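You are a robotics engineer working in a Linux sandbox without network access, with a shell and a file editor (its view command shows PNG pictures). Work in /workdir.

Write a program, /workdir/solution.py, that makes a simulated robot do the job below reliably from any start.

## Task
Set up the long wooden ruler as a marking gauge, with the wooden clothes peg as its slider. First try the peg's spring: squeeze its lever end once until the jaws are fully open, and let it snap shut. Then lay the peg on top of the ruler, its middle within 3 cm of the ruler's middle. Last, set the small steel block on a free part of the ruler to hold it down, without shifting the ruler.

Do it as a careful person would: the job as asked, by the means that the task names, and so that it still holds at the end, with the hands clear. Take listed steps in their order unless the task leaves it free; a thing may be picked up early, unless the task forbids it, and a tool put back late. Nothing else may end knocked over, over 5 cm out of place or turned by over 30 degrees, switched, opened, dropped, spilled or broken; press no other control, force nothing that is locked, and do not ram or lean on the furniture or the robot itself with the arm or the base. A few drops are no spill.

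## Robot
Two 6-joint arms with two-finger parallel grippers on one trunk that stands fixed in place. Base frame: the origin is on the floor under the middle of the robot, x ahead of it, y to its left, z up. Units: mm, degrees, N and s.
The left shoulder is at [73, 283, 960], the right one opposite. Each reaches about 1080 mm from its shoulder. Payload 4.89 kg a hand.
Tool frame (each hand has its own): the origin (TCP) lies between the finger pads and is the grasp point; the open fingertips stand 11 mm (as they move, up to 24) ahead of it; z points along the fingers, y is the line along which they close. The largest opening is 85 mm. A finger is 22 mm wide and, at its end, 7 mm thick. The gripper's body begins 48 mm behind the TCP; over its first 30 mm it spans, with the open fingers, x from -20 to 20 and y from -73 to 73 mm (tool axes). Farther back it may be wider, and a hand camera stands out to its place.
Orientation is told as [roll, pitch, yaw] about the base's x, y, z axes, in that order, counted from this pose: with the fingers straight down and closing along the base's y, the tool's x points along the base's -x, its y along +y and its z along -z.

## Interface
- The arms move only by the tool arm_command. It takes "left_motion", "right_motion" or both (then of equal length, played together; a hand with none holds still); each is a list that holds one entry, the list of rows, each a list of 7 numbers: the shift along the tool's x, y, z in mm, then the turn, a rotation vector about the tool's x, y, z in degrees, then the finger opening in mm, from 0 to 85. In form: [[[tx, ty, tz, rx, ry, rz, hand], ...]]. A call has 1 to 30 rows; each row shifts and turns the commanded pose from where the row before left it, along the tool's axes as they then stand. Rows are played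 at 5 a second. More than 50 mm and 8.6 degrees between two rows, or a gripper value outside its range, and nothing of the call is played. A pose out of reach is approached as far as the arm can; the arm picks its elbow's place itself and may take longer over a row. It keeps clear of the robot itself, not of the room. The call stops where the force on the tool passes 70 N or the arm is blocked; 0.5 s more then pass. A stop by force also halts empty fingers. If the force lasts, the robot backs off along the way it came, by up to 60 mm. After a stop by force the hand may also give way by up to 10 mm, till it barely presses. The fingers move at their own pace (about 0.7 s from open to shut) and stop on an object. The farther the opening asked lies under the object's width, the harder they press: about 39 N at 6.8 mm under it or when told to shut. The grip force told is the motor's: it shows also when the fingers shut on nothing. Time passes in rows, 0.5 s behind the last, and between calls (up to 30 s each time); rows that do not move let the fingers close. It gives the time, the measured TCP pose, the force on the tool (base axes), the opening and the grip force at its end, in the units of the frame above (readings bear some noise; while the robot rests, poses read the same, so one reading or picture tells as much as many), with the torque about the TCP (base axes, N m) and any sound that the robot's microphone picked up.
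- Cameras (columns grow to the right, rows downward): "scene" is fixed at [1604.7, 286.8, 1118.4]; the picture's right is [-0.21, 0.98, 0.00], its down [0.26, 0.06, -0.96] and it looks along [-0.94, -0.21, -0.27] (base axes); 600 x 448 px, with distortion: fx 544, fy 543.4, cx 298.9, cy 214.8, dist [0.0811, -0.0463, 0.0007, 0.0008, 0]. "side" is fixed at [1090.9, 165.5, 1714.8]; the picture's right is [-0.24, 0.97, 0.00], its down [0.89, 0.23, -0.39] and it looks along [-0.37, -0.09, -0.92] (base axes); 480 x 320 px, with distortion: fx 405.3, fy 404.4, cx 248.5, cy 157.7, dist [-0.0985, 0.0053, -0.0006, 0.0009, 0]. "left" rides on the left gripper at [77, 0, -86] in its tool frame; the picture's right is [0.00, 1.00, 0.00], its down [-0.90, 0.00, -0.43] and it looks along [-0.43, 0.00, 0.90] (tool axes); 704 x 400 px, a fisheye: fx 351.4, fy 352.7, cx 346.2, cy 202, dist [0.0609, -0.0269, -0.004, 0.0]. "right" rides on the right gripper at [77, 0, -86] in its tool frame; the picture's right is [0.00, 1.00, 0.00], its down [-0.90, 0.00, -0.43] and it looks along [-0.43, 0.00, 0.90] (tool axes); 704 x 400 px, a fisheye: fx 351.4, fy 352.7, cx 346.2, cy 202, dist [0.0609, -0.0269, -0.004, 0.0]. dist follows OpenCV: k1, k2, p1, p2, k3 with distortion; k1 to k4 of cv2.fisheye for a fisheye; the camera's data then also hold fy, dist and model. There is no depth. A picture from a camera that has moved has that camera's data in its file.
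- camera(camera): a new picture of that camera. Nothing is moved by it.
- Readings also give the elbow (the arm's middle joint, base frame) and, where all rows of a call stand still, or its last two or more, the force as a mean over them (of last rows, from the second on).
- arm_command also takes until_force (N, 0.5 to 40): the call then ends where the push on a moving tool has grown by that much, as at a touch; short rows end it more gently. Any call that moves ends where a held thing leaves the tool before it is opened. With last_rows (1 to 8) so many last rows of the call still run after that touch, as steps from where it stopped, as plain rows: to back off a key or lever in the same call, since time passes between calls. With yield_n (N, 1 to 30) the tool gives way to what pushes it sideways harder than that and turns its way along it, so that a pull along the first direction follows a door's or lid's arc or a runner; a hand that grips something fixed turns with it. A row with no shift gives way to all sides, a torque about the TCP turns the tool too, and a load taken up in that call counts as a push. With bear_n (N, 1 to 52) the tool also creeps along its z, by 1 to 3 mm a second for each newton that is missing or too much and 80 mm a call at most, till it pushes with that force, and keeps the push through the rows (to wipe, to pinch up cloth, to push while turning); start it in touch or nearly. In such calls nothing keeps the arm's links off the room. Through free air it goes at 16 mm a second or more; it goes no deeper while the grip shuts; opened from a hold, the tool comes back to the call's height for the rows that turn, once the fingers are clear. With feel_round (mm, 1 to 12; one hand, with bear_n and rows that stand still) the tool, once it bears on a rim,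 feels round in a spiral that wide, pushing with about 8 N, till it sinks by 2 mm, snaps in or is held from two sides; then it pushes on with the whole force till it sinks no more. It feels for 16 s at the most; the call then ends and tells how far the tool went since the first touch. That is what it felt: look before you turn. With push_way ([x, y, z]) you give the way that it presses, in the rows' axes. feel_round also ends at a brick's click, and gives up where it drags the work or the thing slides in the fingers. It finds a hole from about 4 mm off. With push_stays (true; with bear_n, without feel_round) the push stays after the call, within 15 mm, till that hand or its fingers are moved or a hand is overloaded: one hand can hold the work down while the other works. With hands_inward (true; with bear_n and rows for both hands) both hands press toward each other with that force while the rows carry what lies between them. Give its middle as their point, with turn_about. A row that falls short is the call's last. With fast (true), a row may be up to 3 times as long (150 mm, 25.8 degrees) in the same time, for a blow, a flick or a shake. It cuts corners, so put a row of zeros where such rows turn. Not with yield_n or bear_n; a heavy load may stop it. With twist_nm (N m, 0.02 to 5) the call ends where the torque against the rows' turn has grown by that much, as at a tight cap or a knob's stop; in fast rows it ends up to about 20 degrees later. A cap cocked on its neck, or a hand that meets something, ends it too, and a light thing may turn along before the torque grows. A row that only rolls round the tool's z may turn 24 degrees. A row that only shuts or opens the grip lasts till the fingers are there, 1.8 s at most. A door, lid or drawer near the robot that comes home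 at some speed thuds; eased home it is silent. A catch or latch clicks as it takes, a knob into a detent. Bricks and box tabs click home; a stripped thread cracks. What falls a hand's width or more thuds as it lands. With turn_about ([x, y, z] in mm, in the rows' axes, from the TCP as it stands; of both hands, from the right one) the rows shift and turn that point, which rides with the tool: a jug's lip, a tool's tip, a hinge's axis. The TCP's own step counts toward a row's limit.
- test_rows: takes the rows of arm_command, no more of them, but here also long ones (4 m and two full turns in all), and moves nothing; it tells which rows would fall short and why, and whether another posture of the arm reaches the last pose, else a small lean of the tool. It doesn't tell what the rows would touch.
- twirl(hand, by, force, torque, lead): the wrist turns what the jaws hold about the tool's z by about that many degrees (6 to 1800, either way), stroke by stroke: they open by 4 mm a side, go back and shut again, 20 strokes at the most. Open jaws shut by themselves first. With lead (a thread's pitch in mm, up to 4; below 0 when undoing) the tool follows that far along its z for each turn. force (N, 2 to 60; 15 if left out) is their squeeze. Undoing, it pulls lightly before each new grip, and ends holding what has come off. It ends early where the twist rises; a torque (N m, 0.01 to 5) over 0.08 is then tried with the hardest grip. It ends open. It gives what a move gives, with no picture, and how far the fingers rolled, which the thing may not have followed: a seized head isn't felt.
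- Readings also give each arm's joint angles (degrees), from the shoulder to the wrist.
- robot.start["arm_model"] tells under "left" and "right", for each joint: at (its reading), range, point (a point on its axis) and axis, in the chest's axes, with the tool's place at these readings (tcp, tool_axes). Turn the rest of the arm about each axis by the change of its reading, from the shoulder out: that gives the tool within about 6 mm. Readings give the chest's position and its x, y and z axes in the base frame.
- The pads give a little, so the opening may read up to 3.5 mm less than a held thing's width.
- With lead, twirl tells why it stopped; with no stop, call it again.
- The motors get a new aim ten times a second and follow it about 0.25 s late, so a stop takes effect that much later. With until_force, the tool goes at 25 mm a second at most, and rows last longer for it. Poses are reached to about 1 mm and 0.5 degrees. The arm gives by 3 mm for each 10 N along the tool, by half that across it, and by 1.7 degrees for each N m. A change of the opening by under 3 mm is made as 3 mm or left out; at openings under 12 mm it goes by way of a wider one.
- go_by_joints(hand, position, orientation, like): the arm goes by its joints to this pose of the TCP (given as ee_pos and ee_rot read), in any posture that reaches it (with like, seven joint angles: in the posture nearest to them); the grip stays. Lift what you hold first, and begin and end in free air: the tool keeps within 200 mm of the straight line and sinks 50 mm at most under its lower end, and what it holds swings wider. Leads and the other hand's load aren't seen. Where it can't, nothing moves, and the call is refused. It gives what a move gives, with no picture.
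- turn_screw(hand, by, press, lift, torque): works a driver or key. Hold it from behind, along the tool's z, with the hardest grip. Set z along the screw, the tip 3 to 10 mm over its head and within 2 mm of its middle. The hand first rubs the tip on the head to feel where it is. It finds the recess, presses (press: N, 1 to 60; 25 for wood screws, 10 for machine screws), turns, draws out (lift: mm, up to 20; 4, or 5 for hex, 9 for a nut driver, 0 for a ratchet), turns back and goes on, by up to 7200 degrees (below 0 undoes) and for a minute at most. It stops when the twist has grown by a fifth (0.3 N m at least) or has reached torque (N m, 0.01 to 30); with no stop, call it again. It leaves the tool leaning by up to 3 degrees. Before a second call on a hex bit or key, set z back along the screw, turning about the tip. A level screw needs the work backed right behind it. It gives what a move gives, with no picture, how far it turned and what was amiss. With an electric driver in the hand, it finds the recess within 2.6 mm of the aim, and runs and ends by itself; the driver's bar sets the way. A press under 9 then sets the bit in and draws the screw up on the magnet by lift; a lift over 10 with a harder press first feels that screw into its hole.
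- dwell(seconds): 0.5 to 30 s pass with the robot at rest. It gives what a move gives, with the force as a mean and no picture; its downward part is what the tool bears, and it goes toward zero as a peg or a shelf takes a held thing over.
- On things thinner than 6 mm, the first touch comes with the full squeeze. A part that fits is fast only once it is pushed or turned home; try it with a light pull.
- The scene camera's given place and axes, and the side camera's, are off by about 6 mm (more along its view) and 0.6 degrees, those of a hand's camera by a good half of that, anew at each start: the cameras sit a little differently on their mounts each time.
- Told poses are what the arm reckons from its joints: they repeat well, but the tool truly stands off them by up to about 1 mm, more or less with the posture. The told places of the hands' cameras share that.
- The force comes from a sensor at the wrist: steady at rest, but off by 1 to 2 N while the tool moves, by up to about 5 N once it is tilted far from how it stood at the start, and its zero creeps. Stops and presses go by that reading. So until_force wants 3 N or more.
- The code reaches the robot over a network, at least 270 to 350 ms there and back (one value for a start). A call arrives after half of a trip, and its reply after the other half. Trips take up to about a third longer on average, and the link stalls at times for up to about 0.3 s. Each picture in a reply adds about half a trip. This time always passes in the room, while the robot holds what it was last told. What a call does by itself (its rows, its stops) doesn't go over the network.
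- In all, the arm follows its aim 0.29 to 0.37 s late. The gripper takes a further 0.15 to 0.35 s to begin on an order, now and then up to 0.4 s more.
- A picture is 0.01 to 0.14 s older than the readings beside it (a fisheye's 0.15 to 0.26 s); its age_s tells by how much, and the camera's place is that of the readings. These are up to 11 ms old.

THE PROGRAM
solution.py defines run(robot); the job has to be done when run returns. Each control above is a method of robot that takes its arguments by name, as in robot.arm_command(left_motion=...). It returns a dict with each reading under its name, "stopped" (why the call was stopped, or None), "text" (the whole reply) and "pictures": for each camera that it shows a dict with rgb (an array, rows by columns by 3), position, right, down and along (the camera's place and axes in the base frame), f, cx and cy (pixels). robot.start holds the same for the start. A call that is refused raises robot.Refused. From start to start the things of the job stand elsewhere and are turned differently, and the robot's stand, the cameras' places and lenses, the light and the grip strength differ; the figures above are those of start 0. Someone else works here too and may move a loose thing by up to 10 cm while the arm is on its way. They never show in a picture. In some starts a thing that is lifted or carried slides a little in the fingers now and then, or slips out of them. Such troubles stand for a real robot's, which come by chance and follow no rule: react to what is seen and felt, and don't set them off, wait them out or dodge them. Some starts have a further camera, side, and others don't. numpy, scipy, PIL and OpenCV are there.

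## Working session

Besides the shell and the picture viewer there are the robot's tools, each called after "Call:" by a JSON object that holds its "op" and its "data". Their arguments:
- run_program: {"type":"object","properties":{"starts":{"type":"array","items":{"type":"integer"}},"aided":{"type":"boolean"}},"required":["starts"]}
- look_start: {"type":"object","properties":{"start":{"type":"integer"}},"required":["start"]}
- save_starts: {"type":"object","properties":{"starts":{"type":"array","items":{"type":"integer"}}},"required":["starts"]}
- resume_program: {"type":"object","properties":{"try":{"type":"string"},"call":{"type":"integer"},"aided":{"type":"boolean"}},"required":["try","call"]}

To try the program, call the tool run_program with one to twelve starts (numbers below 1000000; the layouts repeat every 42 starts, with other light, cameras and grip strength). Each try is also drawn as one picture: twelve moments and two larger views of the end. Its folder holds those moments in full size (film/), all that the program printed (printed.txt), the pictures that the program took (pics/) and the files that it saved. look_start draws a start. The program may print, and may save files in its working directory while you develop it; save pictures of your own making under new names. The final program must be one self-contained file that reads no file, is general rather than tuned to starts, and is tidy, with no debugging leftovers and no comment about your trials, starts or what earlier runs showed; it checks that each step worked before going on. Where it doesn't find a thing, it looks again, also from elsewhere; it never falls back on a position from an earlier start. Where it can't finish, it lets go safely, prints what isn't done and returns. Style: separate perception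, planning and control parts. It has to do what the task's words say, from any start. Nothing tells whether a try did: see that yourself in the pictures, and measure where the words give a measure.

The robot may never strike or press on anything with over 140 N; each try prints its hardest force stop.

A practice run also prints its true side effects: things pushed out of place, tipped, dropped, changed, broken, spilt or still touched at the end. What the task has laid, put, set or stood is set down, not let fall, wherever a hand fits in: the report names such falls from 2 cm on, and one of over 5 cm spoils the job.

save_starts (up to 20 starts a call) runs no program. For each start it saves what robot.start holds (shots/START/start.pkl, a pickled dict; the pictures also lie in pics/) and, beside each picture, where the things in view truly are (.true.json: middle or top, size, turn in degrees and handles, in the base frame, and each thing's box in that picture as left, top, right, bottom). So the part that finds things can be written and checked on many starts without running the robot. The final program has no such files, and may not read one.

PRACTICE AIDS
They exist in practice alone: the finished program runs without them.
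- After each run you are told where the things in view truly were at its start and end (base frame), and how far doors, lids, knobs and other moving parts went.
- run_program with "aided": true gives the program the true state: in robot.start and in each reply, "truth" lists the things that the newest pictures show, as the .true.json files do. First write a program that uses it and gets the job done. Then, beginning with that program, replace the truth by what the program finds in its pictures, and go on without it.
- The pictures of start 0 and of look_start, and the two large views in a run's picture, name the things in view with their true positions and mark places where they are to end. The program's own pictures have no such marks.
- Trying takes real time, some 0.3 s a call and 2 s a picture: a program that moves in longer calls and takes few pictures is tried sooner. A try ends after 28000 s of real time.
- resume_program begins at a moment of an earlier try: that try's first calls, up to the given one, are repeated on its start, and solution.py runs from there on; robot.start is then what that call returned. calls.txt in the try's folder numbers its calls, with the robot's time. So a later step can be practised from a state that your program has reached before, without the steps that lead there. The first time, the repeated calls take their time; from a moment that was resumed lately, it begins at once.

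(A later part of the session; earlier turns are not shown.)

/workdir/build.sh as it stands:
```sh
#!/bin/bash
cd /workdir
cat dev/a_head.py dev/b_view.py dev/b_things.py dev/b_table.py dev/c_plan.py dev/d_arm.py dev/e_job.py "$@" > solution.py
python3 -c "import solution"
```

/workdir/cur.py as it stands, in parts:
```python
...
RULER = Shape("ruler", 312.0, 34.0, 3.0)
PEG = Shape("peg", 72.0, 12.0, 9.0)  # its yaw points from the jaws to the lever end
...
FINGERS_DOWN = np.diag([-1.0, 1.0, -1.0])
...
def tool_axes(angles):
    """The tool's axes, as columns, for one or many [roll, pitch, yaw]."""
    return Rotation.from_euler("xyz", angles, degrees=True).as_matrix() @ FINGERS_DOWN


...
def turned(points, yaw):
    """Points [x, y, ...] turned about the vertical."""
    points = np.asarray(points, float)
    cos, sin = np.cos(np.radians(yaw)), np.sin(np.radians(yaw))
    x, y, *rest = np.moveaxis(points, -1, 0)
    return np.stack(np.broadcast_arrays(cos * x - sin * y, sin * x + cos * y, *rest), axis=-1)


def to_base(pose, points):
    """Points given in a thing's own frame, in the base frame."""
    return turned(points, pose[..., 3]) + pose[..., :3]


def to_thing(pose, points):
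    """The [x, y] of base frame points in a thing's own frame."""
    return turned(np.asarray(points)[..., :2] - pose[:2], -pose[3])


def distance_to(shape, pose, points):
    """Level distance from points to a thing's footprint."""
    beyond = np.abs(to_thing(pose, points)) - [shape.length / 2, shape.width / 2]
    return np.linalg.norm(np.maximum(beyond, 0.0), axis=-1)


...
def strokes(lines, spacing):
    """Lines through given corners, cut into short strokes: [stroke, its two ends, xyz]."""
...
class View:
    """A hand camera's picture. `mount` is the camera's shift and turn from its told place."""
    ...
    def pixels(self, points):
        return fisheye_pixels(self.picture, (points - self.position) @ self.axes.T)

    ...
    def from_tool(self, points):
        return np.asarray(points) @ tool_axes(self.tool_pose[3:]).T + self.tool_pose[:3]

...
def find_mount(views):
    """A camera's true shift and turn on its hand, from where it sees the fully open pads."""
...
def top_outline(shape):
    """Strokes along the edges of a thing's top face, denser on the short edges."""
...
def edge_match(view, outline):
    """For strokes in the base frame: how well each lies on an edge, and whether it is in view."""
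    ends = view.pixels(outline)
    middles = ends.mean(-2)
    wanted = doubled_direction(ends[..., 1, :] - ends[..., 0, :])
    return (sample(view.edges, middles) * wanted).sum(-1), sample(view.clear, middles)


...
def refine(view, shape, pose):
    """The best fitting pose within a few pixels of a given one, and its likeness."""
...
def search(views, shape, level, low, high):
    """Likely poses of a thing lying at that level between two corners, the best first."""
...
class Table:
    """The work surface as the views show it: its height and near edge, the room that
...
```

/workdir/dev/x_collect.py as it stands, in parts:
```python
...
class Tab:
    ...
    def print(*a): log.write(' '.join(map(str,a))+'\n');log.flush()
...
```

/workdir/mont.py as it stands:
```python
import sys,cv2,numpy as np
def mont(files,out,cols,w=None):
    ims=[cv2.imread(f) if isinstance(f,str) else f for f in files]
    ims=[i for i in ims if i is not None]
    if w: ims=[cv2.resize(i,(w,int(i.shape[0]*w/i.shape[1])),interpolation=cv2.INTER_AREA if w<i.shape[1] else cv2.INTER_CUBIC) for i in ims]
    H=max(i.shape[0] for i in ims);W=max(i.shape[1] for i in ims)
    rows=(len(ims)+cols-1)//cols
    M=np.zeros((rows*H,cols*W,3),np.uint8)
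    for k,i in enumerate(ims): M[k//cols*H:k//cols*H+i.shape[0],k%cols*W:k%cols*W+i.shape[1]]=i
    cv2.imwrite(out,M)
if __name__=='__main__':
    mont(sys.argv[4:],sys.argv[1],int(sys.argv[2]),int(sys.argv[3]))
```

Call:
{"op": "run_program", "data": {"starts": [4931,4888,4845,4802,4759,4716,4673,4630,4587,4544,4501,4458]}}

```text
start 4931: the program ran to its end; ended at 378 s after 133 calls; force stops 0; side effects: none; picture: runs/020_start4931/film.png
truly, at the start (base frame, mm): clothes peg lever middle [941.0, -277.0, 764.0], turned to -0.0 degrees (shut 0.0, open 14.0); clothes peg middle [935.0, -273.0, 764.0], turned -90.0 degrees; ruler middle [824.0, 332.0, 761.0], turned 122.0 degrees; steel block middle [1022.0, -90.0, 767.0], turned 21.0 degrees; rudder middle [1005.0, 248.0, 761.0], turned -88.0 degrees; tissue square middle [1011.0, 239.0, 761.0], its own corners [[974.0, 282.0, 760.0], [975.0, 197.0, 760.0], [1049.0, 200.0, 760.0], [1046.0, 277.0, 760.0]], 100% lying open; paste glass middle [1007.0, 349.0, 788.0], turned -90.0 degrees
truly, at the end (base frame, mm): clothes peg lever middle [830.0, 330.0, 767.0], turned to -0.0 degrees (shut 0.0, open 14.0); clothes peg middle [823.0, 330.0, 767.0], turned -58.0 degrees; ruler middle [824.0, 332.0, 761.0], turned 122.0 degrees; steel block middle [872.0, 254.0, 770.0], turned 32.0 degrees
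truly, parts that move: clothes peg lever turns from 0 (shut) to 14 (open) degrees: -0 at the start, -0 to 14 on the way, -0 at the end; dial turns from 0 (shut) to 355 (open) degrees: 0 at the start, 0 to 0 on the way, 0 at the end; water mister trigger turns from 0 (shut) to 20 (open) degrees: -0 at the start, -0 to -0 on the way, -0 at the end
Looking again, as the peg is not where it was.
The marking gauge is set up.

start 4888: the program ran to its end; ended at 314 s after 113 calls; force stops 0; side effects: none; picture: runs/020_start4888/film.png
truly, at the start (base frame, mm): clothes peg lever middle [958.0, -217.0, 764.0], turned to -0.0 degrees (shut 0.0, open 14.0); clothes peg middle [952.0, -213.0, 764.0], turned -90.0 degrees; ruler middle [839.0, -57.0, 761.0], turned -173.0 degrees; steel block middle [833.0, -136.0, 767.0], turned -146.0 degrees
truly, at the end (base frame, mm): clothes peg lever middle [838.0, -58.0, 767.0], turned to -0.0 degrees (shut 0.0, open 14.0); clothes peg middle [841.0, -51.0, 767.0], turned -173.0 degrees; ruler middle [839.0, -57.0, 761.0], turned -173.0 degrees; steel block middle [925.0, -44.0, 770.0], turned -83.0 degrees
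truly, parts that move: clothes peg lever turns from 0 (shut) to 14 (open) degrees: -0 at the start, -0 to 14.1 on the way, -0 at the end; water mister trigger turns from 0 (shut) to 20 (open) degrees: -0 at the start, -0 to -0 on the way, -0 at the end; dial turns from 0 (shut) to 355 (open) degrees: 0 at the start, 0 to 0 on the way, 0 at the end
Taking the block back, as the ruler is not where it was.
The marking gauge is set up.

start 4845: the program ran to its end; ended at 245 s after 81 calls; force stops 0; side effects: none; picture: runs/020_start4845/film.png
truly, at the start (base frame, mm): clothes peg lever middle [944.0, -305.0, 764.0], turned to -0.0 degrees (shut 0.0, open 14.0); clothes peg middle [938.0, -301.0, 764.0], turned -90.0 degrees; ruler middle [814.0, 184.0, 761.0], turned -77.0 degrees; steel block middle [883.0, -99.0, 767.0], turned -75.0 degrees
truly, at the end (base frame, mm): clothes peg lever middle [818.0, 181.0, 767.0], turned to -0.0 degrees (shut 0.0, open 14.0); clothes peg middle [811.0, 183.0, 767.0], turned -77.0 degrees; ruler middle [814.0, 184.0, 761.0], turned -77.0 degrees; steel block middle [835.0, 97.0, 770.0], turned 14.0 degrees
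truly, parts that move: clothes peg lever turns from 0 (shut) to 14 (open) degrees: -0 at the start, -0 to 14 on the way, -0 at the end; water mister trigger turns from 0 (shut) to 20 (open) degrees: -0 at the start, -0 to -0 on the way, -0 at the end; dial turns from 0 (shut) to 355 (open) degrees: 0 at the start, 0 to 0 on the way, 0 at the end
The marking gauge is set up.

start 4802: the program ran to its end; ended at 277 s after 92 calls; force stops 0; side effects: none; picture: runs/020_start4802/film.png
truly, at the start (base frame, mm): clothes peg lever middle [693.0, -54.0, 764.0], turned to -0.0 degrees (shut 0.0, open 14.0); clothes peg middle [687.0, -50.0, 764.0], turned -90.0 degrees; ruler middle [869.0, 35.0, 761.0], turned 66.0 degrees; steel block middle [903.0, -163.0, 767.0], turned -30.0 degrees; rudder middle [1005.0, 197.0, 761.0], turned -88.0 degrees; tissue square middle [1011.0, 189.0, 761.0], its own corners [[974.0, 232.0, 760.0], [975.0, 147.0, 760.0], [1049.0, 150.0, 760.0], [1046.0, 227.0, 760.0]], 100% lying open; paste glass middle [1007.0, 299.0, 788.0], turned -90.0 degrees; wheel middle [1006.0, 53.0, 761.0], turned -70.0 degrees; tissue scrap middle [1005.0, 9.0, 780.0], its own corners [[978.0, -4.0, 793.0], [1030.0, 13.0, 801.0], [1029.0, 27.0, 768.0], [979.0, 11.0, 761.0]], 41% lying open; tissue scrap middle [1014.0, 46.0, 762.0], its own corners [[1003.0, 82.0, 762.0], [974.0, 49.0, 761.0], [1031.0, 12.0, 760.0], [1050.0, 42.0, 761.0]], 100% lying open; wheel on a stick middle [1007.0, 8.0, 776.0], turned 17.0 degrees; cocktail stick middle [1017.0, -21.0, 769.0], turned 17.0 degrees; paste brush middle [1033.0, 420.0, 799.0], turned -101.0 degrees
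truly, at the end (base frame, mm): clothes peg lever middle [871.0, 30.0, 767.0], turned to -0.0 degrees (shut 0.0, open 14.0); clothes peg middle [867.0, 36.0, 767.0], turned -115.0 degrees; ruler middle [869.0, 35.0, 761.0], turned 66.0 degrees; steel block middle [833.0, -47.0, 770.0], turned -25.0 degrees
truly, parts that move: clothes peg lever turns from 0 (shut) to 14 (open) degrees: -0 at the start, -0 to 14.1 on the way, -0 at the end; water mister trigger turns from 0 (shut) to 20 (open) degrees: -0 at the start, -0 to -0 on the way, -0 at the end
Looking again, as the block is not where it was.
The marking gauge is set up.

start 4759: the program ran to its end; ended at 209 s after 72 calls; force stops 0; side effects: none; picture: runs/020_start4759/film.png
truly, at the start (base frame, mm): clothes peg lever middle [741.0, 7.0, 764.0], turned to -0.0 degrees (shut 0.0, open 14.0); clothes peg middle [735.0, 11.0, 764.0], turned -90.0 degrees; ruler middle [921.0, 71.0, 761.0], turned -88.0 degrees; steel block middle [855.0, 225.0, 767.0], turned 118.0 degrees; paste glass middle [1007.0, 299.0, 788.0], turned -90.0 degrees; wing frame middle [1030.0, -270.0, 762.0], turned -86.0 degrees; tissue scrap middle [1005.0, 9.0, 780.0], its own corners [[978.0, -4.0, 793.0], [1030.0, 13.0, 801.0], [1029.0, 27.0, 768.0], [979.0, 11.0, 761.0]], 41% lying open; cocktail stick middle [1017.0, -21.0, 769.0], turned 17.0 degrees; wheel on a stick middle [1007.0, 8.0, 776.0], turned 17.0 degrees; paste brush middle [1033.0, 420.0, 799.0], turned -101.0 degrees; rudder middle [1005.0, 197.0, 761.0], turned -88.0 degrees; tissue square middle [1011.0, 189.0, 761.0], its own corners [[974.0, 232.0, 760.0], [975.0, 147.0, 760.0], [1049.0, 150.0, 760.0], [1046.0, 227.0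, 760.0]], 100% lying open; wheel middle [1006.0, 53.0, 761.0], turned -70.0 degrees
truly, at the end (base frame, mm): clothes peg lever middle [924.0, 68.0, 767.0], turned to -0.0 degrees (shut 0.0, open 14.0); clothes peg middle [917.0, 71.0, 767.0], turned -88.0 degrees; ruler middle [921.0, 71.0, 761.0], turned -88.0 degrees; steel block middle [918.0, 160.0, 770.0], turned -178.0 degrees
truly, parts that move: clothes peg lever turns from 0 (shut) to 14 (open) degrees: -0 at the start, -0 to 14.1 on the way, -0 at the end; water mister trigger turns from 0 (shut) to 20 (open) degrees: -0 at the start, -0 to -0 on the way, -0 at the end
The marking gauge is set up.

start 4716: the program ran to its end; ended at 266 s after 97 calls; force stops 0; side effects: none; picture: runs/020_start4716/film.png
truly, at the start (base frame, mm): clothes peg lever middle [887.0, -190.0, 764.0], turned to -0.0 degrees (shut 0.0, open 14.0); clothes peg middle [881.0, -186.0, 764.0], turned -90.0 degrees; ruler middle [790.0, 347.0, 761.0], turned 51.0 degrees; steel block middle [829.0, 155.0, 767.0], turned -122.0 degrees
truly, at the end (base frame, mm): clothes peg lever middle [789.0, 342.0, 767.0], turned to -0.0 degrees (shut 0.0, open 14.0); clothes peg middle [787.0, 349.0, 767.0], turned -129.0 degrees; ruler middle [790.0, 347.0, 761.0], turned 51.0 degrees; steel block middle [734.0, 278.0, 770.0], turned -39.0 degrees
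truly, parts that move: clothes peg lever turns from 0 (shut) to 14 (open) degrees: -0 at the start, -0 to 14.1 on the way, -0 at the end; water mister trigger turns from 0 (shut) to 20 (open) degrees: -0 at the start, -0 to -0 on the way, -0 at the end; dial turns from 0 (shut) to 355 (open) degrees: 0 at the start, 0 to 0 on the way, 0 at the end
The marking gauge is set up.

start 4673: the program ran to its end; ended at 1121 s after 409 calls; force stops 0; side effects: none; picture: runs/020_start4673/film.png
truly, at the start (base frame, mm): clothes peg lever middle [841.0, -93.0, 764.0], turned to -0.0 degrees (shut 0.0, open 14.0); clothes peg middle [835.0, -89.0, 764.0], turned -90.0 degrees; ruler middle [946.0, 307.0, 761.0], turned 62.0 degrees; steel block middle [937.0, -123.0, 767.0], turned -56.0 degrees
truly, at the end (base frame, mm): clothes peg lever middle [949.0, 301.0, 767.0], turned to -0.0 degrees (shut 0.0, open 14.0); clothes peg middle [945.0, 307.0, 767.0], turned -118.0 degrees; ruler middle [946.0, 307.0, 761.0], turned 62.0 degrees; steel block middle [904.0, 222.0, 770.0], turned -28.0 degrees
truly, parts that move: clothes peg lever turns from 0 (shut) to 14 (open) degrees: -0 at the start, -0 to 14.1 on the way, -0 at the end; water mister trigger turns from 0 (shut) to 20 (open) degrees: -0 at the start, -0 to -0 on the way, -0 at the end
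Looking again, as the peg is not where it was.
Looking again, as the peg's jaws did not open fully.
Looking again, as the peg's jaws did not open fully.
Looking again, as the peg's jaws did not open fully.
Looking again, as the peg's jaws did not open fully.
Looking again, as the peg's jaws did not open fully.
Looking again, as the peg's jaws did not open fully.
Looking again, as the peg's jaws did not open fully.
Looking again, as the peg's jaws did not open fully.
Looking again, as the peg's jaws did not open fully.
Looking again, as the peg is not where it was.
Taking the block back, as the ruler is not where it was.
Looking again, as the load slipped out.
Looking again, as the load slipped out.
The marking gauge is set up.

start 4630: the program ran to its end; ended at 278 s after 98 calls; force stops 0; side effects: none; picture: runs/020_start4630/film.png
truly, at the start (base frame, mm): clothes peg lever middle [770.0, -61.0, 764.0], turned to -0.0 degrees (shut 0.0, open 14.0); clothes peg middle [764.0, -57.0, 764.0], turned -90.0 degrees; ruler middle [842.0, 435.0, 761.0], turned 96.0 degrees; steel block middle [1044.0, -50.0, 767.0], turned 15.0 degrees; paste glass middle [1057.0, 399.0, 788.0], turned -90.0 degrees; rudder middle [1055.0, 297.0, 761.0], turned -88.0 degrees; tissue square middle [1061.0, 289.0, 761.0], its own corners [[1024.0, 332.0, 760.0], [1025.0, 247.0, 760.0], [1099.0, 250.0, 760.0], [1096.0, 327.0, 760.0]], 100% lying open; wheel middle [1056.0, 153.0, 761.0], turned -70.0 degrees; tissue scrap middle [1064.0, 146.0, 762.0], its own corners [[1053.0, 182.0, 762.0], [1024.0, 149.0, 761.0], [1081.0, 112.0, 760.0], [1100.0, 142.0, 761.0]], 100% lying open; tissue scrap middle [1055.0, 109.0, 780.0], its own corners [[1028.0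, 96.0, 793.0], [1080.0, 113.0, 801.0], [1079.0, 127.0, 768.0], [1029.0, 111.0, 761.0]], 41% lying open; paste brush middle [1084.0, 520.0, 799.0], turned -101.0 degrees; wheel on a stick middle [1057.0, 108.0, 776.0], turned 17.0 degrees
truly, at the end (base frame, mm): clothes peg lever middle [845.0, 431.0, 767.0], turned to -0.0 degrees (shut 0.0, open 14.0); clothes peg middle [839.0, 434.0, 767.0], turned -84.0 degrees; ruler middle [842.0, 435.0, 761.0], turned 96.0 degrees; steel block middle [851.0, 346.0, 770.0], turned 6.0 degrees
truly, parts that move: clothes peg lever turns from 0 (shut) to 14 (open) degrees: -0 at the start, -0 to 14.1 on the way, -0 at the end; water mister trigger turns from 0 (shut) to 20 (open) degrees: -0 at the start, -0 to -0 on the way, -0 at the end; dial turns from 0 (shut) to 355 (open) degrees: 0 at the start, 0 to 0 on the way, 0 at the end
The marking gauge is set up.

start 4587: the program ran to its end; ended at 373 s after 125 calls; force stops 0; side effects: none; picture: runs/020_start4587/film.png
truly, at the start (base frame, mm): clothes peg lever middle [1052.0, -267.0, 764.0], turned to -0.0 degrees (shut 0.0, open 14.0); clothes peg middle [1046.0, -263.0, 764.0], turned -90.0 degrees; ruler middle [1026.0, 50.0, 761.0], turned -88.0 degrees; steel block middle [779.0, 92.0, 767.0], turned 152.0 degrees
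truly, at the end (base frame, mm): clothes peg lever middle [1029.0, 47.0, 767.0], turned to -0.0 degrees (shut 0.0, open 14.0); clothes peg middle [1023.0, 50.0, 767.0], turned -88.0 degrees; ruler middle [1026.0, 50.0, 761.0], turned -88.0 degrees; steel block middle [1023.0, 140.0, 770.0], turned 2.0 degrees
truly, parts that move: clothes peg lever turns from 0 (shut) to 14 (open) degrees: -0 at the start, -0 to 14.1 on the way, -0 at the end; water mister trigger turns from 0 (shut) to 20 (open) degrees: -0 at the start, -0 to -0 on the way, -0 at the end; dial turns from 0 (shut) to 355 (open) degrees: 0 at the start, 0 to 0 on the way, 0 at the end
Looking again, as the load slipped out.
The marking gauge is set up.

start 4544: the program ran to its end; ended at 216 s after 75 calls; force stops 0; side effects: none; picture: runs/020_start4544/film.png
truly, at the start (base frame, mm): clothes peg lever middle [752.0, 41.0, 764.0], turned to -0.0 degrees (shut 0.0, open 14.0); clothes peg middle [746.0, 45.0, 764.0], turned -90.0 degrees; ruler middle [780.0, 262.0, 761.0], turned 90.0 degrees; steel block middle [728.0, -85.0, 767.0], turned 80.0 degrees
truly, at the end (base frame, mm): clothes peg lever middle [784.0, 258.0, 767.0], turned to -0.0 degrees (shut 0.0, open 14.0); clothes peg middle [777.0, 261.0, 767.0], turned -90.0 degrees; ruler middle [780.0, 262.0, 761.0], turned 90.0 degrees; steel block middle [782.0, 172.0, 770.0], turned -180.0 degrees
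truly, parts that move: clothes peg lever turns from 0 (shut) to 14 (open) degrees: -0 at the start, -0 to 14.1 on the way, -0 at the end; water mister trigger turns from 0 (shut) to 20 (open) degrees: -0 at the start, -0 to -0 on the way, -0 at the end
The marking gauge is set up.

start 4501: the program ran to its end; ended at 314 s after 99 calls; force stops 0; side effects: none; picture: runs/020_start4501/film.png
truly, at the start (base frame, mm): clothes peg lever middle [962.0, -116.0, 764.0], turned to -0.0 degrees (shut 0.0, open 14.0); clothes peg middle [956.0, -112.0, 764.0], turned -90.0 degrees; ruler middle [808.0, 10.0, 761.0], turned -19.0 degrees; steel block middle [793.0, -112.0, 767.0], turned -40.0 degrees
truly, at the end (base frame, mm): clothes peg lever middle [814.0, 12.0, 767.0], turned to -0.0 degrees (shut 0.0, open 14.0); clothes peg middle [809.0, 7.0, 767.0], turned -20.0 degrees; ruler middle [809.0, 10.0, 761.0], turned -19.0 degrees; steel block middle [892.0, -22.0, 770.0], turned -110.0 degrees
truly, parts that move: clothes peg lever turns from 0 (shut) to 14 (open) degrees: -0 at the start, -0 to 14.1 on the way, -0 at the end; water mister trigger turns from 0 (shut) to 20 (open) degrees: -0 at the start, -0 to -0 on the way, -0 at the end
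The marking gauge is set up.

start 4458: the program ran to its end; ended at 328 s after 116 calls; force stops 0; side effects: none; picture: runs/020_start4458/film.png
truly, at the start (base frame, mm): clothes peg lever middle [943.0, -368.0, 764.0], turned to -0.0 degrees (shut 0.0, open 14.0); clothes peg middle [937.0, -364.0, 764.0], turned -90.0 degrees; ruler middle [877.0, 256.0, 761.0], turned -157.0 degrees; steel block middle [1050.0, -191.0, 767.0], turned -122.0 degrees
truly, at the end (base frame, mm): clothes peg lever middle [880.0, 261.0, 767.0], turned to -0.0 degrees (shut 0.0, open 14.0); clothes peg middle [879.0, 254.0, 767.0], turned 23.0 degrees; ruler middle [877.0, 256.0, 761.0], turned -157.0 degrees; steel block middle [960.0, 292.0, 770.0], turned -67.0 degrees
truly, parts that move: clothes peg lever turns from 0 (shut) to 14 (open) degrees: -0 at the start, -0 to 14 on the way, -0 at the end; water mister trigger turns from 0 (shut) to 20 (open) degrees: -0 at the start, -0 to -0 on the way, -0 at the end; dial turns from 0 (shut) to 355 (open) degrees: 0 at the start, 0 to 0 on the way, 0 at the end
The marking gauge is set up.
```

```bash
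cd /workdir && L=($(ls runs/020_start4673/pics/*.png | grep -v /000_)); echo ${#L[@]}; for f in "${L[@]:6:22}"; do basename $f .png; done | tr '\n' ' '; python3 mont.py v/a.png 4 400 "${L[@]:7:16}"
```

```text
134
028_left 033_right 035_right 042_left 046_right 049_right 052_right 054_right 058_right 071_right 075_left 078_left 080_left 084_left 086_left 088_left 093_left 096_left 099_left 103_left 105_left 107_left 
```

View /workdir/v/a.png

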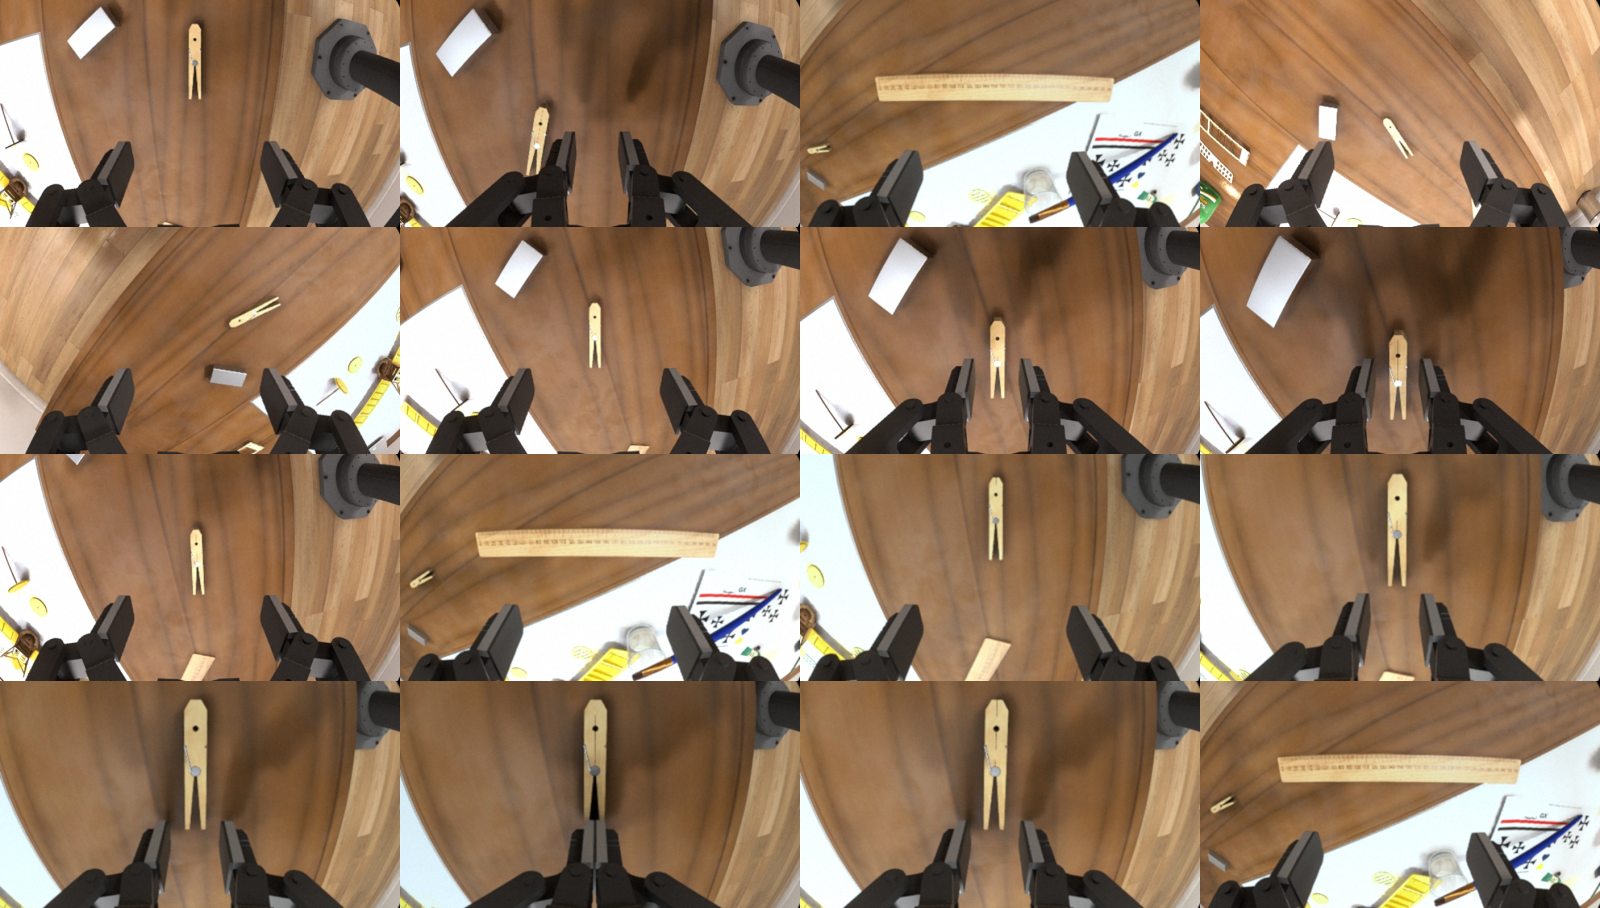

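Call:
{"op": "save_starts", "data": {"starts": [4673,4888]}}

```text
shots/4673: start.pkl, pics/000_scene.true.json, pics/000_right.true.json, pics/000_left.true.json, pics/000_side.true.json
shots/4888: start.pkl, pics/000_scene.true.json, pics/000_right.true.json, pics/000_left.true.json, pics/000_side.true.json
```

```bash
cd /workdir && cat camoff.py | head -40; cat runs/020_start4673/pics/004_left.json | tr -d ' \n' | cut -c1-700; echo; grep -h mount runs/01[1457]_*/log.txt | cut -c9- | python3 -c "
import sys,numpy as np
A=np.array([eval(l) for l in sys.stdin]);print(len(A),A.mean(0).round(2),A.std(0).round(2),A.min(0),A.max(0))"; ls cache | head -5; ls cache | wc -l
```

```text
import pickle,numpy as np,sys
sys.path.insert(0,'dev')
from base import *
for k in range(12):
    s=pickle.load(open(f'shots/{k}/start.pkl','rb'))
    for h in('left','right'):
        p=s['pictures'][h];R=rot(*s[h+'_ee_rot'])
        print(k,h,(R.T@(p['position']-s[h+'_ee_pos'])).round(1),(R.T@p['along']).round(3),(R.T@p['right']).round(3),p['f'],p['cx'],p['cy'],p['dist'],p['rgb'].shape)
{"position":[653.4,330.2,1146.4],"right":[-0.001,1.0,0.0009],"down":[0.9029,0.0006,0.4299],"along":[0.4299,0.0012,-0.9029],"f":351.4,"cx":346.2,"cy":202.0,"fy":352.7,"dist":[0.0609,-0.0269,-0.004,0.0],"model":"fisheye","age_s":0.16}

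76 [-0.02  0.36  0.05  0.09  0.04  0.06] [2.41 2.23 3.76 0.1  0.06 0.18] [-4.81 -4.47 -8.41 -0.14 -0.08 -0.59] [6.25 6.57 6.99 0.44 0.18 0.42]
007_start10.pkl
007_start18.pkl
007_start9.pkl
008_start20.pkl
008_start21.pkl
16
```

```bash
cd /workdir && export OMP_NUM_THREADS=1 && cat > off.py <<'EOF'
import json, glob, numpy as np, cv2
from scipy.spatial.transform import Rotation
import cur
from cur import *
import pickle
_s = pickle.load(open('shots/0/start.pkl','rb')); _p=_s['pictures']['left']; _R=tool_axes(_s['left_ee_rot'])
CAM=(np.array(_p['position'])-_s['left_ee_pos'])@_R; CAX=np.array([_p['right'],_p['down'],_p['along']])@_R
def load(f, opening=85., mount=np.zeros(6)):
    f=f[:-4] if f.endswith('.png') else f
    p = json.load(open(f + '.json')); p['rgb'] = cv2.imread(f + '.png')[..., ::-1]
    for k in ('position','right','down','along','dist'): p[k] = np.array(p[k])
    R=Rotation.from_matrix(np.array([p['right'],p['down'],p['along']]).T@CAX).as_matrix()
    pose=np.r_[p['position']-R@CAM, Rotation.from_matrix(R@FINGERS_DOWN).as_euler('xyz',degrees=True)]
    return cur.View(p,pose,opening,mount)
def pics(d): return [f for f in sorted(glob.glob(f'runs/{d}/pics/*.png')) if '/000_' not in f]
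def pads():
    front, back, inner, outer, tip, root = 12.9, -10.9, 42.6, 47.7, 4.4, -28.2
    return strokes([[(x, side * y, z) for x, y, z in line] for side in (-1, 1) for line in ([(front, inner, tip), (front, outer, tip), (front, outer, root), (front, inner, root),(front, inner, tip), (back, inner, tip), (back, inner, root)],)],2.5)
def draw(v,k=2,y0=220):
    im=(255*(v.picture['rgb'][y0:,:,::-1]/255.)**0.5).astype(np.uint8); im=cv2.resize(im,None,fx=k,fy=k,interpolation=cv2.INTER_CUBIC)
    for a in v.pixels(v.from_tool(pads()))[:,0]: cv2.circle(im,tuple(((a+.5-[0,y0])*k).astype(int).tolist()),1,(0,255,0),-1)
    return im
EOF
python3 - <<'EOF'
from off import *
from mont import mont
print(CAM)
P=pics('020_start4673'); ims=[]
for fs in (P[:3],P[3:6]):
    m=find_mount([load(f) for f in fs]); print(m.round(2)); ims.append(draw(load(fs[1],85,m)))
mont(ims,'v/a.png',1)
EOF
```

```text
[ 76.9   0.2 -86.4]
[ 1.07  0.07 11.92 -0.02  0.04  0.1 ]
[-0.36  2.65 -5.15  0.23  0.07 -0.07]
```

View /workdir/v/a.png

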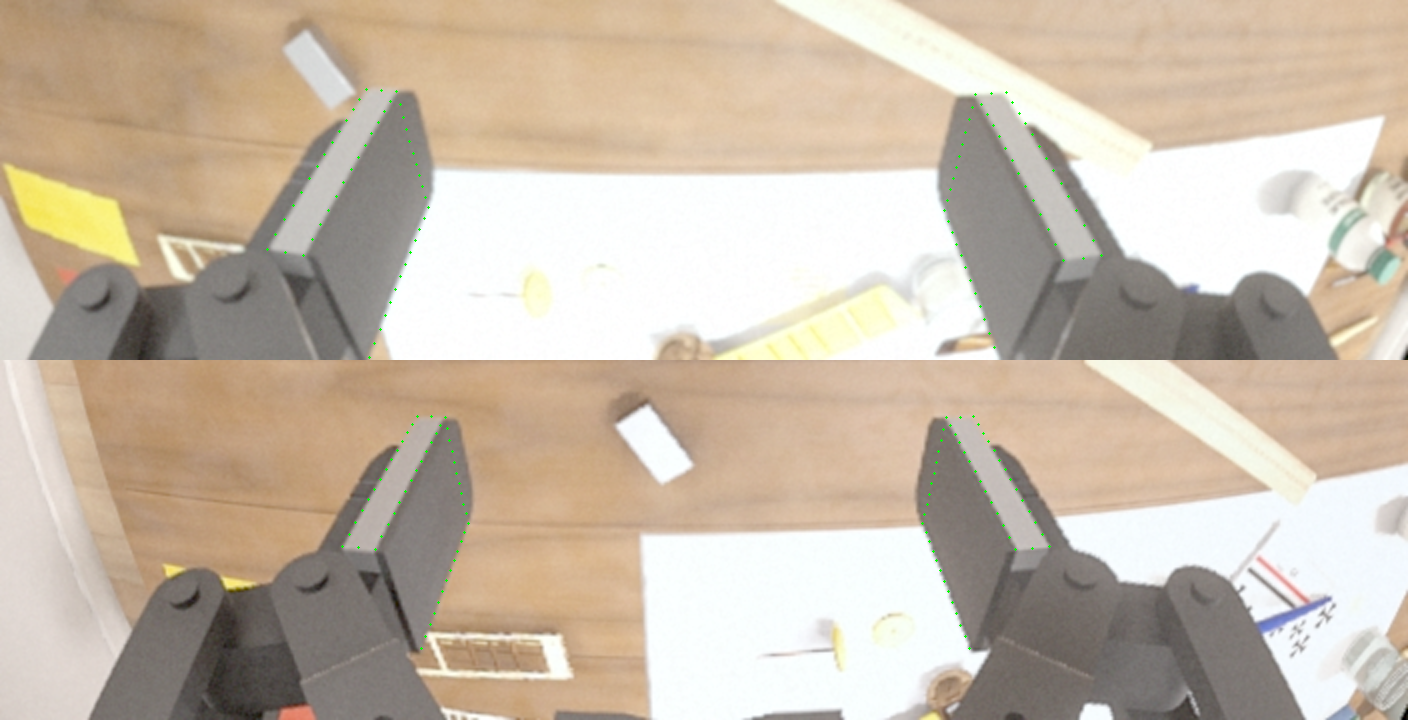

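```bash
cd /workdir && export OMP_NUM_THREADS=1 && python3 - <<'EOF'
from off import *
from mont import mont
P=pics('020_start4673'); M={'left':find_mount([load(f) for f in P[:3]]),'right':find_mount([load(f) for f in P[3:6]])}
ims=[]
for f in P[12:100]:
    h=f.split('_')[-1][:-4]; v=load(f,30,M[h])
    if v.tool_pose[2]<795:
        c=v.tool_pose[:2]; pose,s=search([v],PEG,759.5,c-60,c+60)[0]
        print(f[-13:-4],v.tool_pose.round(1).tolist(),pose.round(1).tolist(),round(s,2),to_thing(pose,c).round(1))
for i in ('084','086'): ims.append(cv2.resize(cv2.imread(f'runs/020_start4673/pics/{i}_left.png')[130:330,250:450],None,fx=2.5,fy=2.5,interpolation=cv2.INTER_CUBIC))
mont(ims,'v/a.png',2)
EOF
```

```text
058_right [887.4, -42.0, 784.7, 0.1, -0.3, 73.7] [889.0, -35.3, 759.5, 73.7] 0.8 [-6.9 -0.3]
/084_left [864.5, 63.9, 791.2, 0.4, 0.1, 82.1] [858.7, 25.5, 759.5, 82.0] 0.84 [38.8 -0.4]
/086_left [864.4, 64.1, 792.5, 0.4, 0.1, 82.1] [858.9, 25.7, 759.5, 81.4] 0.67 [38.8  0.3]
/088_left [864.4, 63.8, 791.1, 0.4, 0.1, 82.1] [858.8, 25.4, 759.5, 80.7] 0.83 [38.8  0.7]
/103_left [865.7, 65.5, 791.1, -0.0, -0.0, 80.6] [858.7, 25.6, 759.5, 80.7] 0.83 [40.5 -0.5]
/105_left [865.6, 65.2, 792.3, -0.2, -0.3, 81.0] [859.2, 25.3, 759.5, 80.7] 0.7 [40.4  0.1]
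/107_left [865.5, 65.3, 791.0, -0.2, -0.3, 81.0] [860.8, 25.1, 759.5, 81.1] 0.82 [40.5  1.7]
/120_left [868.0, 67.5, 791.6, 0.0, -0.0, 81.2] [861.0, 25.1, 759.5, 81.1] 0.84 [43.  -0.3]
/123_left [867.6, 67.6, 792.4, 0.0, -0.0, 81.1] [860.8, 25.1, 759.5, 80.9] 0.73 [43.  -0.1]
/125_left [867.8, 67.5, 791.3, 0.0, -0.0, 81.1] [861.6, 25.0, 759.5, 80.7] 0.83 [42.9  0.6]
/139_left [868.9, 66.9, 790.6, 0.3, -0.0, 81.1] [861.4, 25.1, 759.5, 80.8] 0.85 [42.5 -0.7]
/141_left [869.0, 66.7, 792.2, 0.3, 0.0, 81.0] [862.2, 24.8, 759.5, 80.4] 0.69 [42.4  0.2]
/143_left [868.9, 67.0, 791.3, 0.3, 0.0, 81.1] [862.3, 25.3, 759.5, 80.5] 0.83 [42.2  0.4]
/157_left [870.4, 67.3, 792.1, 0.0, 0.4, 80.2] [862.6, 25.4, 759.5, 80.5] 0.86 [42.7 -0.8]
/160_left [870.0, 67.0, 792.3, 0.3, -0.2, 80.7] [862.7, 25.1, 759.5, 80.1] 0.72 [42.5  0. ]
/162_left [870.1, 66.7, 791.3, 0.3, -0.2, 80.6] [866.1, 24.3, 759.5, 80.4] 0.82 [42.5  3.1]
/176_left [873.4, 65.7, 791.1, 0.0, -0.0, 80.4] [866.0, 24.7, 759.5, 80.5] 0.84 [41.7 -0.5]
/180_left [873.0, 66.7, 792.3, 0.1, -0.0, 80.4] [866.1, 24.5, 759.5, 80.1] 0.71 [42.7  0.4]
/182_left [872.7, 67.0, 791.4, 0.1, 0.0, 80.4] [865.9, 24.8, 759.5, 80.2] 0.84 [42.7  0.5]
/196_left [874.1, 65.7, 791.3, 0.2, -0.3, 80.7] [866.2, 24.7, 759.5, 80.2] 0.84 [41.7 -0.8]
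/201_left [873.7, 67.1, 792.4, 0.3, 0.1, 80.2] [866.3, 24.6, 759.5, 80.2] 0.72 [43.1 -0. ]
/203_left [873.7, 66.9, 791.1, 0.3, 0.1, 80.2] [869.3, 24.0, 759.5, 80.1] 0.83 [43.  3.]
/216_left [877.0, 65.9, 791.3, -0.0, -0.2, 80.4] [869.4, 24.2, 759.5, 80.0] 0.83 [42.4 -0.2]
/218_left [876.9, 65.6, 792.4, -0.0, -0.2, 80.3] [869.5, 23.8, 759.5, 80.1] 0.74 [42.4 -0. ]
/220_left [876.7, 65.7, 791.2, -0.0, -0.2, 80.3] [868.1, 24.1, 759.5, 79.9] 0.83 [42.5 -1.2]
/232_left [876.6, 66.2, 791.1, 0.0, -0.1, 79.9] [868.1, 24.1, 759.5, 79.9] 0.84 [42.9 -0.9]
/235_left [876.4, 66.0, 792.2, 0.0, 0.0, 79.9] [868.9, 23.7, 759.5, 79.1] 0.72 [43.   0.6]
/237_left [876.7, 65.8, 791.4, 0.0, -0.0, 79.9] [874.6, 22.6, 759.5, 79.8] 0.81 [42.9  5.6]
/274_left [882.2, 64.5, 785.5, -0.2, -0.3, 80.0] [874.2, 23.1, 759.5, 79.8] 0.84 [42.2 -0.5]
/276_left [882.2, 64.5, 785.5, -0.2, -0.3, 80.0] [872.5, 16.4, 759.5, 253.4] 0.23 [-48.8  -4.5]
/279_left [882.2, 64.5, 785.5, -0.2, -0.3, 80.0] [874.6, 22.8, 759.5, 79.6] 0.83 [42.4  0.1]
/291_left [872.5, 12.7, 786.6, 0.0, 0.1, -100.7] [874.6, 21.4, 759.5, 79.6] 0.78 [-8.9  0.5]
314_right [937.0, -123.1, 786.5, 0.2, -3.0, 34.1] [995.7, -69.5, 759.5, 269.2] 0.29 [ 54.3 -58. ]
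/334_left [864.2, 27.2, 786.5, 0.2, 0.0, 40.0] [874.4, -17.6, 759.5, 269.6] 0.09 [-44.8 -10.5]
```

View /workdir/v/a.png

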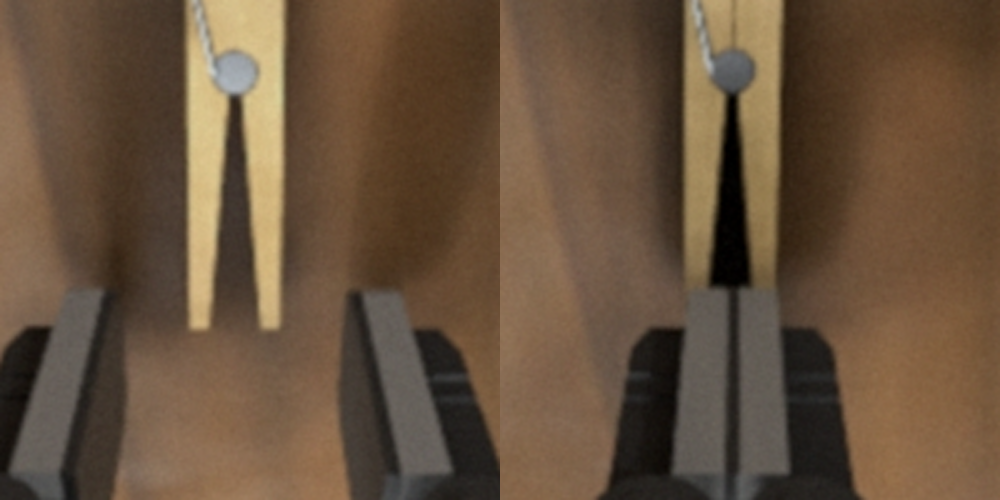

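```bash
cd /workdir && export OMP_NUM_THREADS=1 && python3 - <<'EOF'
from off import *
from mont import mont
ims=[]
for d,r in (('020_start4673',[946,307,759.5,62]),('020_start4888',[839,-57,759.5,-173])):
    P=pics(d); M={'left':find_mount([load(f) for f in P[:3]]),'right':find_mount([load(f) for f in P[3:6]])}
    V=[load(f,85,M[f.split('_')[-1][:-4]]) for f in P[:6]]; t=Table(V); print(d,'table',t.height,{k:m.round(1).tolist() for k,m in M.items()})
    r=np.array(r,float); r[0]+=1.5
    for f in P[6:]:
        h=f.split('_')[-1][:-4]; v=load(f,25,M[h])
        if 795<v.tool_pose[2]<825 and distance_to(RULER,r,v.tool_pose)<3 and abs(to_thing(r,v.tool_pose)[0])>60:
            poses = r + np.array([[*turned([0.0, a, 0.0], r[3]), t] for a in np.linspace(-4,4,21) for t in np.linspace(-1.5,1.5,11)])
            o=top_outline(RULER); le=o[o[:,0,1]==o[:,1,1]]
            m,s=edge_match(v,to_base(poses[:,None,None],le)); sc=(m*s).sum(-1)/np.maximum(s.sum(-1),10); k=sc.argmax()
            print(f[-13:-4],v.tool_pose.round(1).tolist(),sc[k].round(2),s[k].sum().round(1))
            im=v.picture['rgb'][...,::-1].copy()
            for p,mm,ss in zip(v.pixels(to_base(poses[k],le.mean(1))),m[k],s[k]):
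                if ss>.5: cv2.circle(im,tuple(p.astype(int).tolist()),2,(0,255,0) if mm>.45 else (0,0,255),-1)
            ims.append(im)
mont(ims,'v/a.png',2,600)
EOF
```

```text
020_start4673 table 763.0 {'left': [1.1, 0.1, 11.9, -0.0, 0.0, 0.1], 'right': [-0.4, 2.7, -5.2, 0.2, 0.1, -0.1]}
/340_left [907.3, 227.1, 804.9, -0.2, -0.3, 62.3] 0.59 30.6
/383_left [906.5, 228.0, 804.6, 0.2, -0.2, 62.2] 0.68 30.8
/408_left [982.8, 374.2, 804.7, -0.0, -6.1, 62.2] 0.61 27.0
/425_left [983.8, 374.2, 809.9, 0.3, -6.2, 62.0] 0.75 30.5
020_start4888 table 758.0 {'left': [-2.1, 0.2, 2.7, 0.1, 0.1, -0.2], 'right': [-1.0, -1.6, -0.1, 0.1, 0.0, 0.1]}
107_right [927.8, -44.0, 814.4, 0.1, -8.7, 6.7] 0.65 27.0
133_right [927.9, -44.0, 814.2, -0.0, -8.8, 6.7] 0.67 27.0
```

View /workdir/v/a.png

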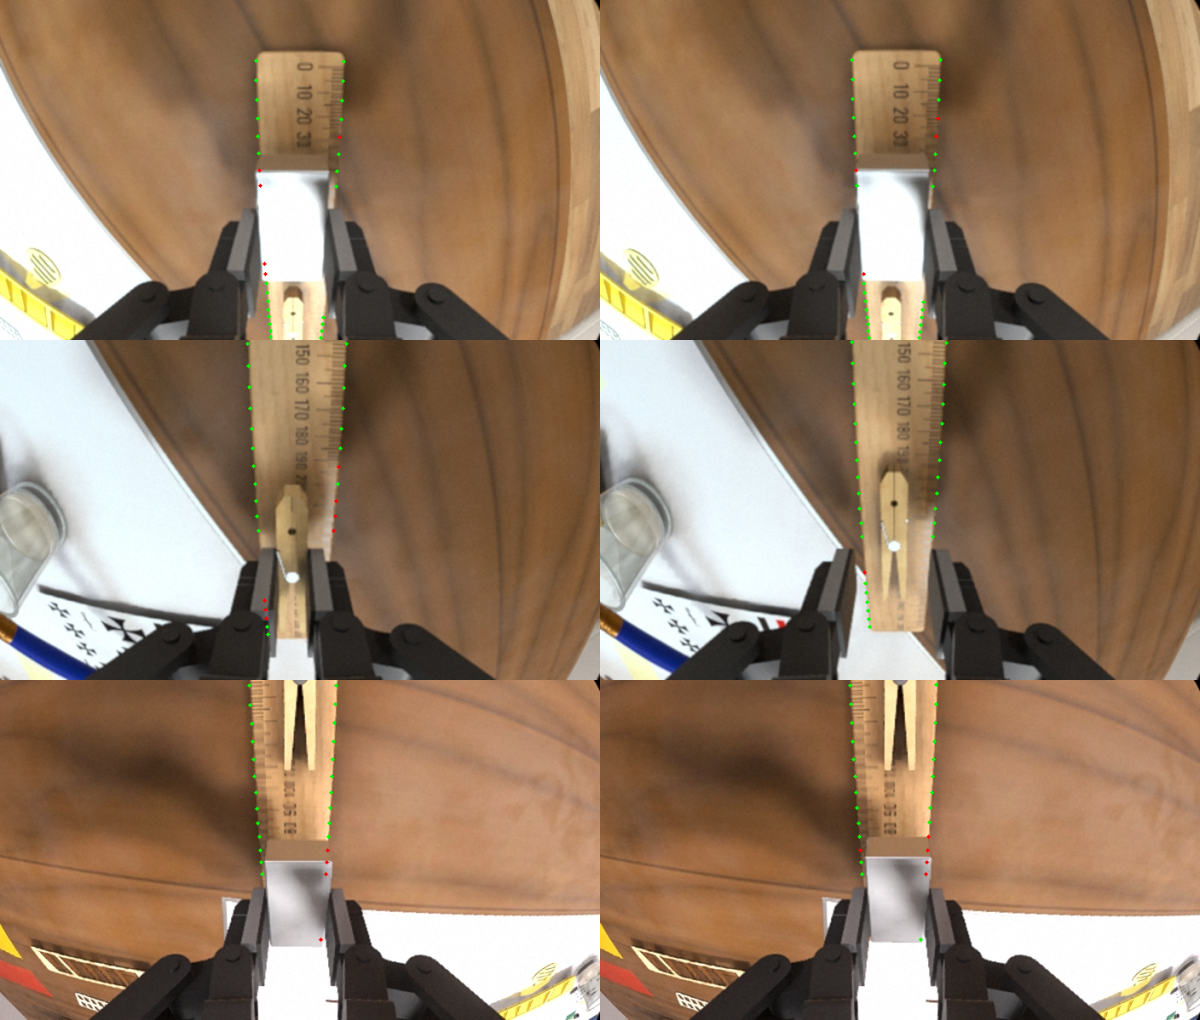

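```bash
cd /workdir && export OMP_NUM_THREADS=1 && ./build.sh dev/z_log.py && python3 - <<'EOF'
from off import *
from mont import mont
d='020_start4673'; ims=[]
P=pics(d); M={'left':find_mount([load(f) for f in P[:3]]),'right':find_mount([load(f) for f in P[3:6]])}
r=np.array([947.5,307,759.5,62])
for f in P:
    n=int(f.split('/')[-1][:3])
    if n<300: continue
    h=f.split('_')[-1][:-4]; v=load(f,85,M[h])
    if v.tool_pose[2]>880 and h=='left':
        q,s=refine(v,RULER,r); o,so=search([v],RULER,759.5,r[:2]-140,r[:2]+140)[0]
        print(n,v.tool_pose.round(0).tolist(),q.round(1).tolist(),round(s,2),o.round(1).tolist(),round(so,2))
        if n>383 and len(ims)<4: ims.append(f)
mont(ims,'v/a.png',2,600)
EOF
```

```text
304 [947.0, 301.0, 910.0, 0.0, -0.0, -28.0] [946.6, 305.7, 759.5, 62.2] 0.83 [946.6, 305.6, 759.5, 62.2] 0.83
327 [946.0, 302.0, 909.0, -0.0, 0.0, -28.0] [946.6, 305.6, 759.5, 62.2] 0.83 [946.6, 305.6, 759.5, 62.2] 0.83
349 [946.0, 301.0, 910.0, -0.0, -0.0, -27.0] [946.6, 305.3, 759.5, 62.2] 0.82 [946.6, 305.4, 759.5, 62.2] 0.82
364 [946.0, 302.0, 909.0, -0.0, -0.0, -28.0] [946.6, 305.8, 759.5, 62.2] 0.82 [946.7, 305.7, 759.5, 62.2] 0.82
366 [883.0, 116.0, 909.0, 0.0, -0.0, 5.0] [948.3, 306.5, 759.5, 62.2] 0.7 [948.3, 306.6, 759.5, 62.2] 0.7
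368 [883.0, 115.0, 909.0, 0.0, 0.0, -84.0] [946.2, 305.6, 759.5, 62.2] 0.3 [946.2, 305.7, 759.5, 62.3] 0.3
389 [945.0, 302.0, 910.0, -0.0, -0.0, -27.0] [946.5, 305.4, 759.5, 62.1] 0.6 [946.5, 305.3, 759.5, 62.1] 0.6
391 [947.0, 302.0, 909.0, 0.0, -0.0, 17.0] [947.7, 307.3, 759.5, 62.1] 0.51 [987.3, 382.2, 759.5, 62.1] 0.62
393 [946.0, 301.0, 909.0, 0.0, 0.0, -73.0] [945.1, 304.8, 759.5, 62.3] 0.54 [982.1, 375.2, 759.5, 62.3] 0.6
414 [946.0, 381.0, 905.0, 7.0, -13.0, -29.0] [946.1, 306.1, 759.5, 62.1] 0.62 [946.1, 306.1, 759.5, 62.1] 0.62
416 [946.0, 381.0, 905.0, -5.0, -14.0, 18.0] [946.9, 306.7, 759.5, 62.1] 0.61 [946.9, 306.7, 759.5, 62.1] 0.61
418 [946.0, 381.0, 905.0, 14.0, -5.0, -73.0] [944.8, 305.9, 759.5, 62.3] 0.63 [944.8, 305.9, 759.5, 62.3] 0.63
435 [948.0, 308.0, 909.0, 0.0, 0.0, -28.0] [946.6, 305.8, 759.5, 62.2] 0.62 [946.6, 305.8, 759.5, 62.2] 0.62
437 [921.0, 327.0, 907.0, -6.0, -14.0, 18.0] [947.2, 307.0, 759.5, 62.0] 0.57 [987.2, 382.4, 759.5, 62.1] 0.62
439 [921.0, 326.0, 907.0, 14.0, -6.0, -73.0] [945.1, 305.0, 759.5, 62.1] 0.56 [945.1, 305.0, 759.5, 62.1] 0.56
458 [950.0, 308.0, 910.0, 0.0, -0.0, -28.0] [946.6, 305.6, 759.5, 62.1] 0.61 [946.6, 305.7, 759.5, 62.1] 0.61
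```

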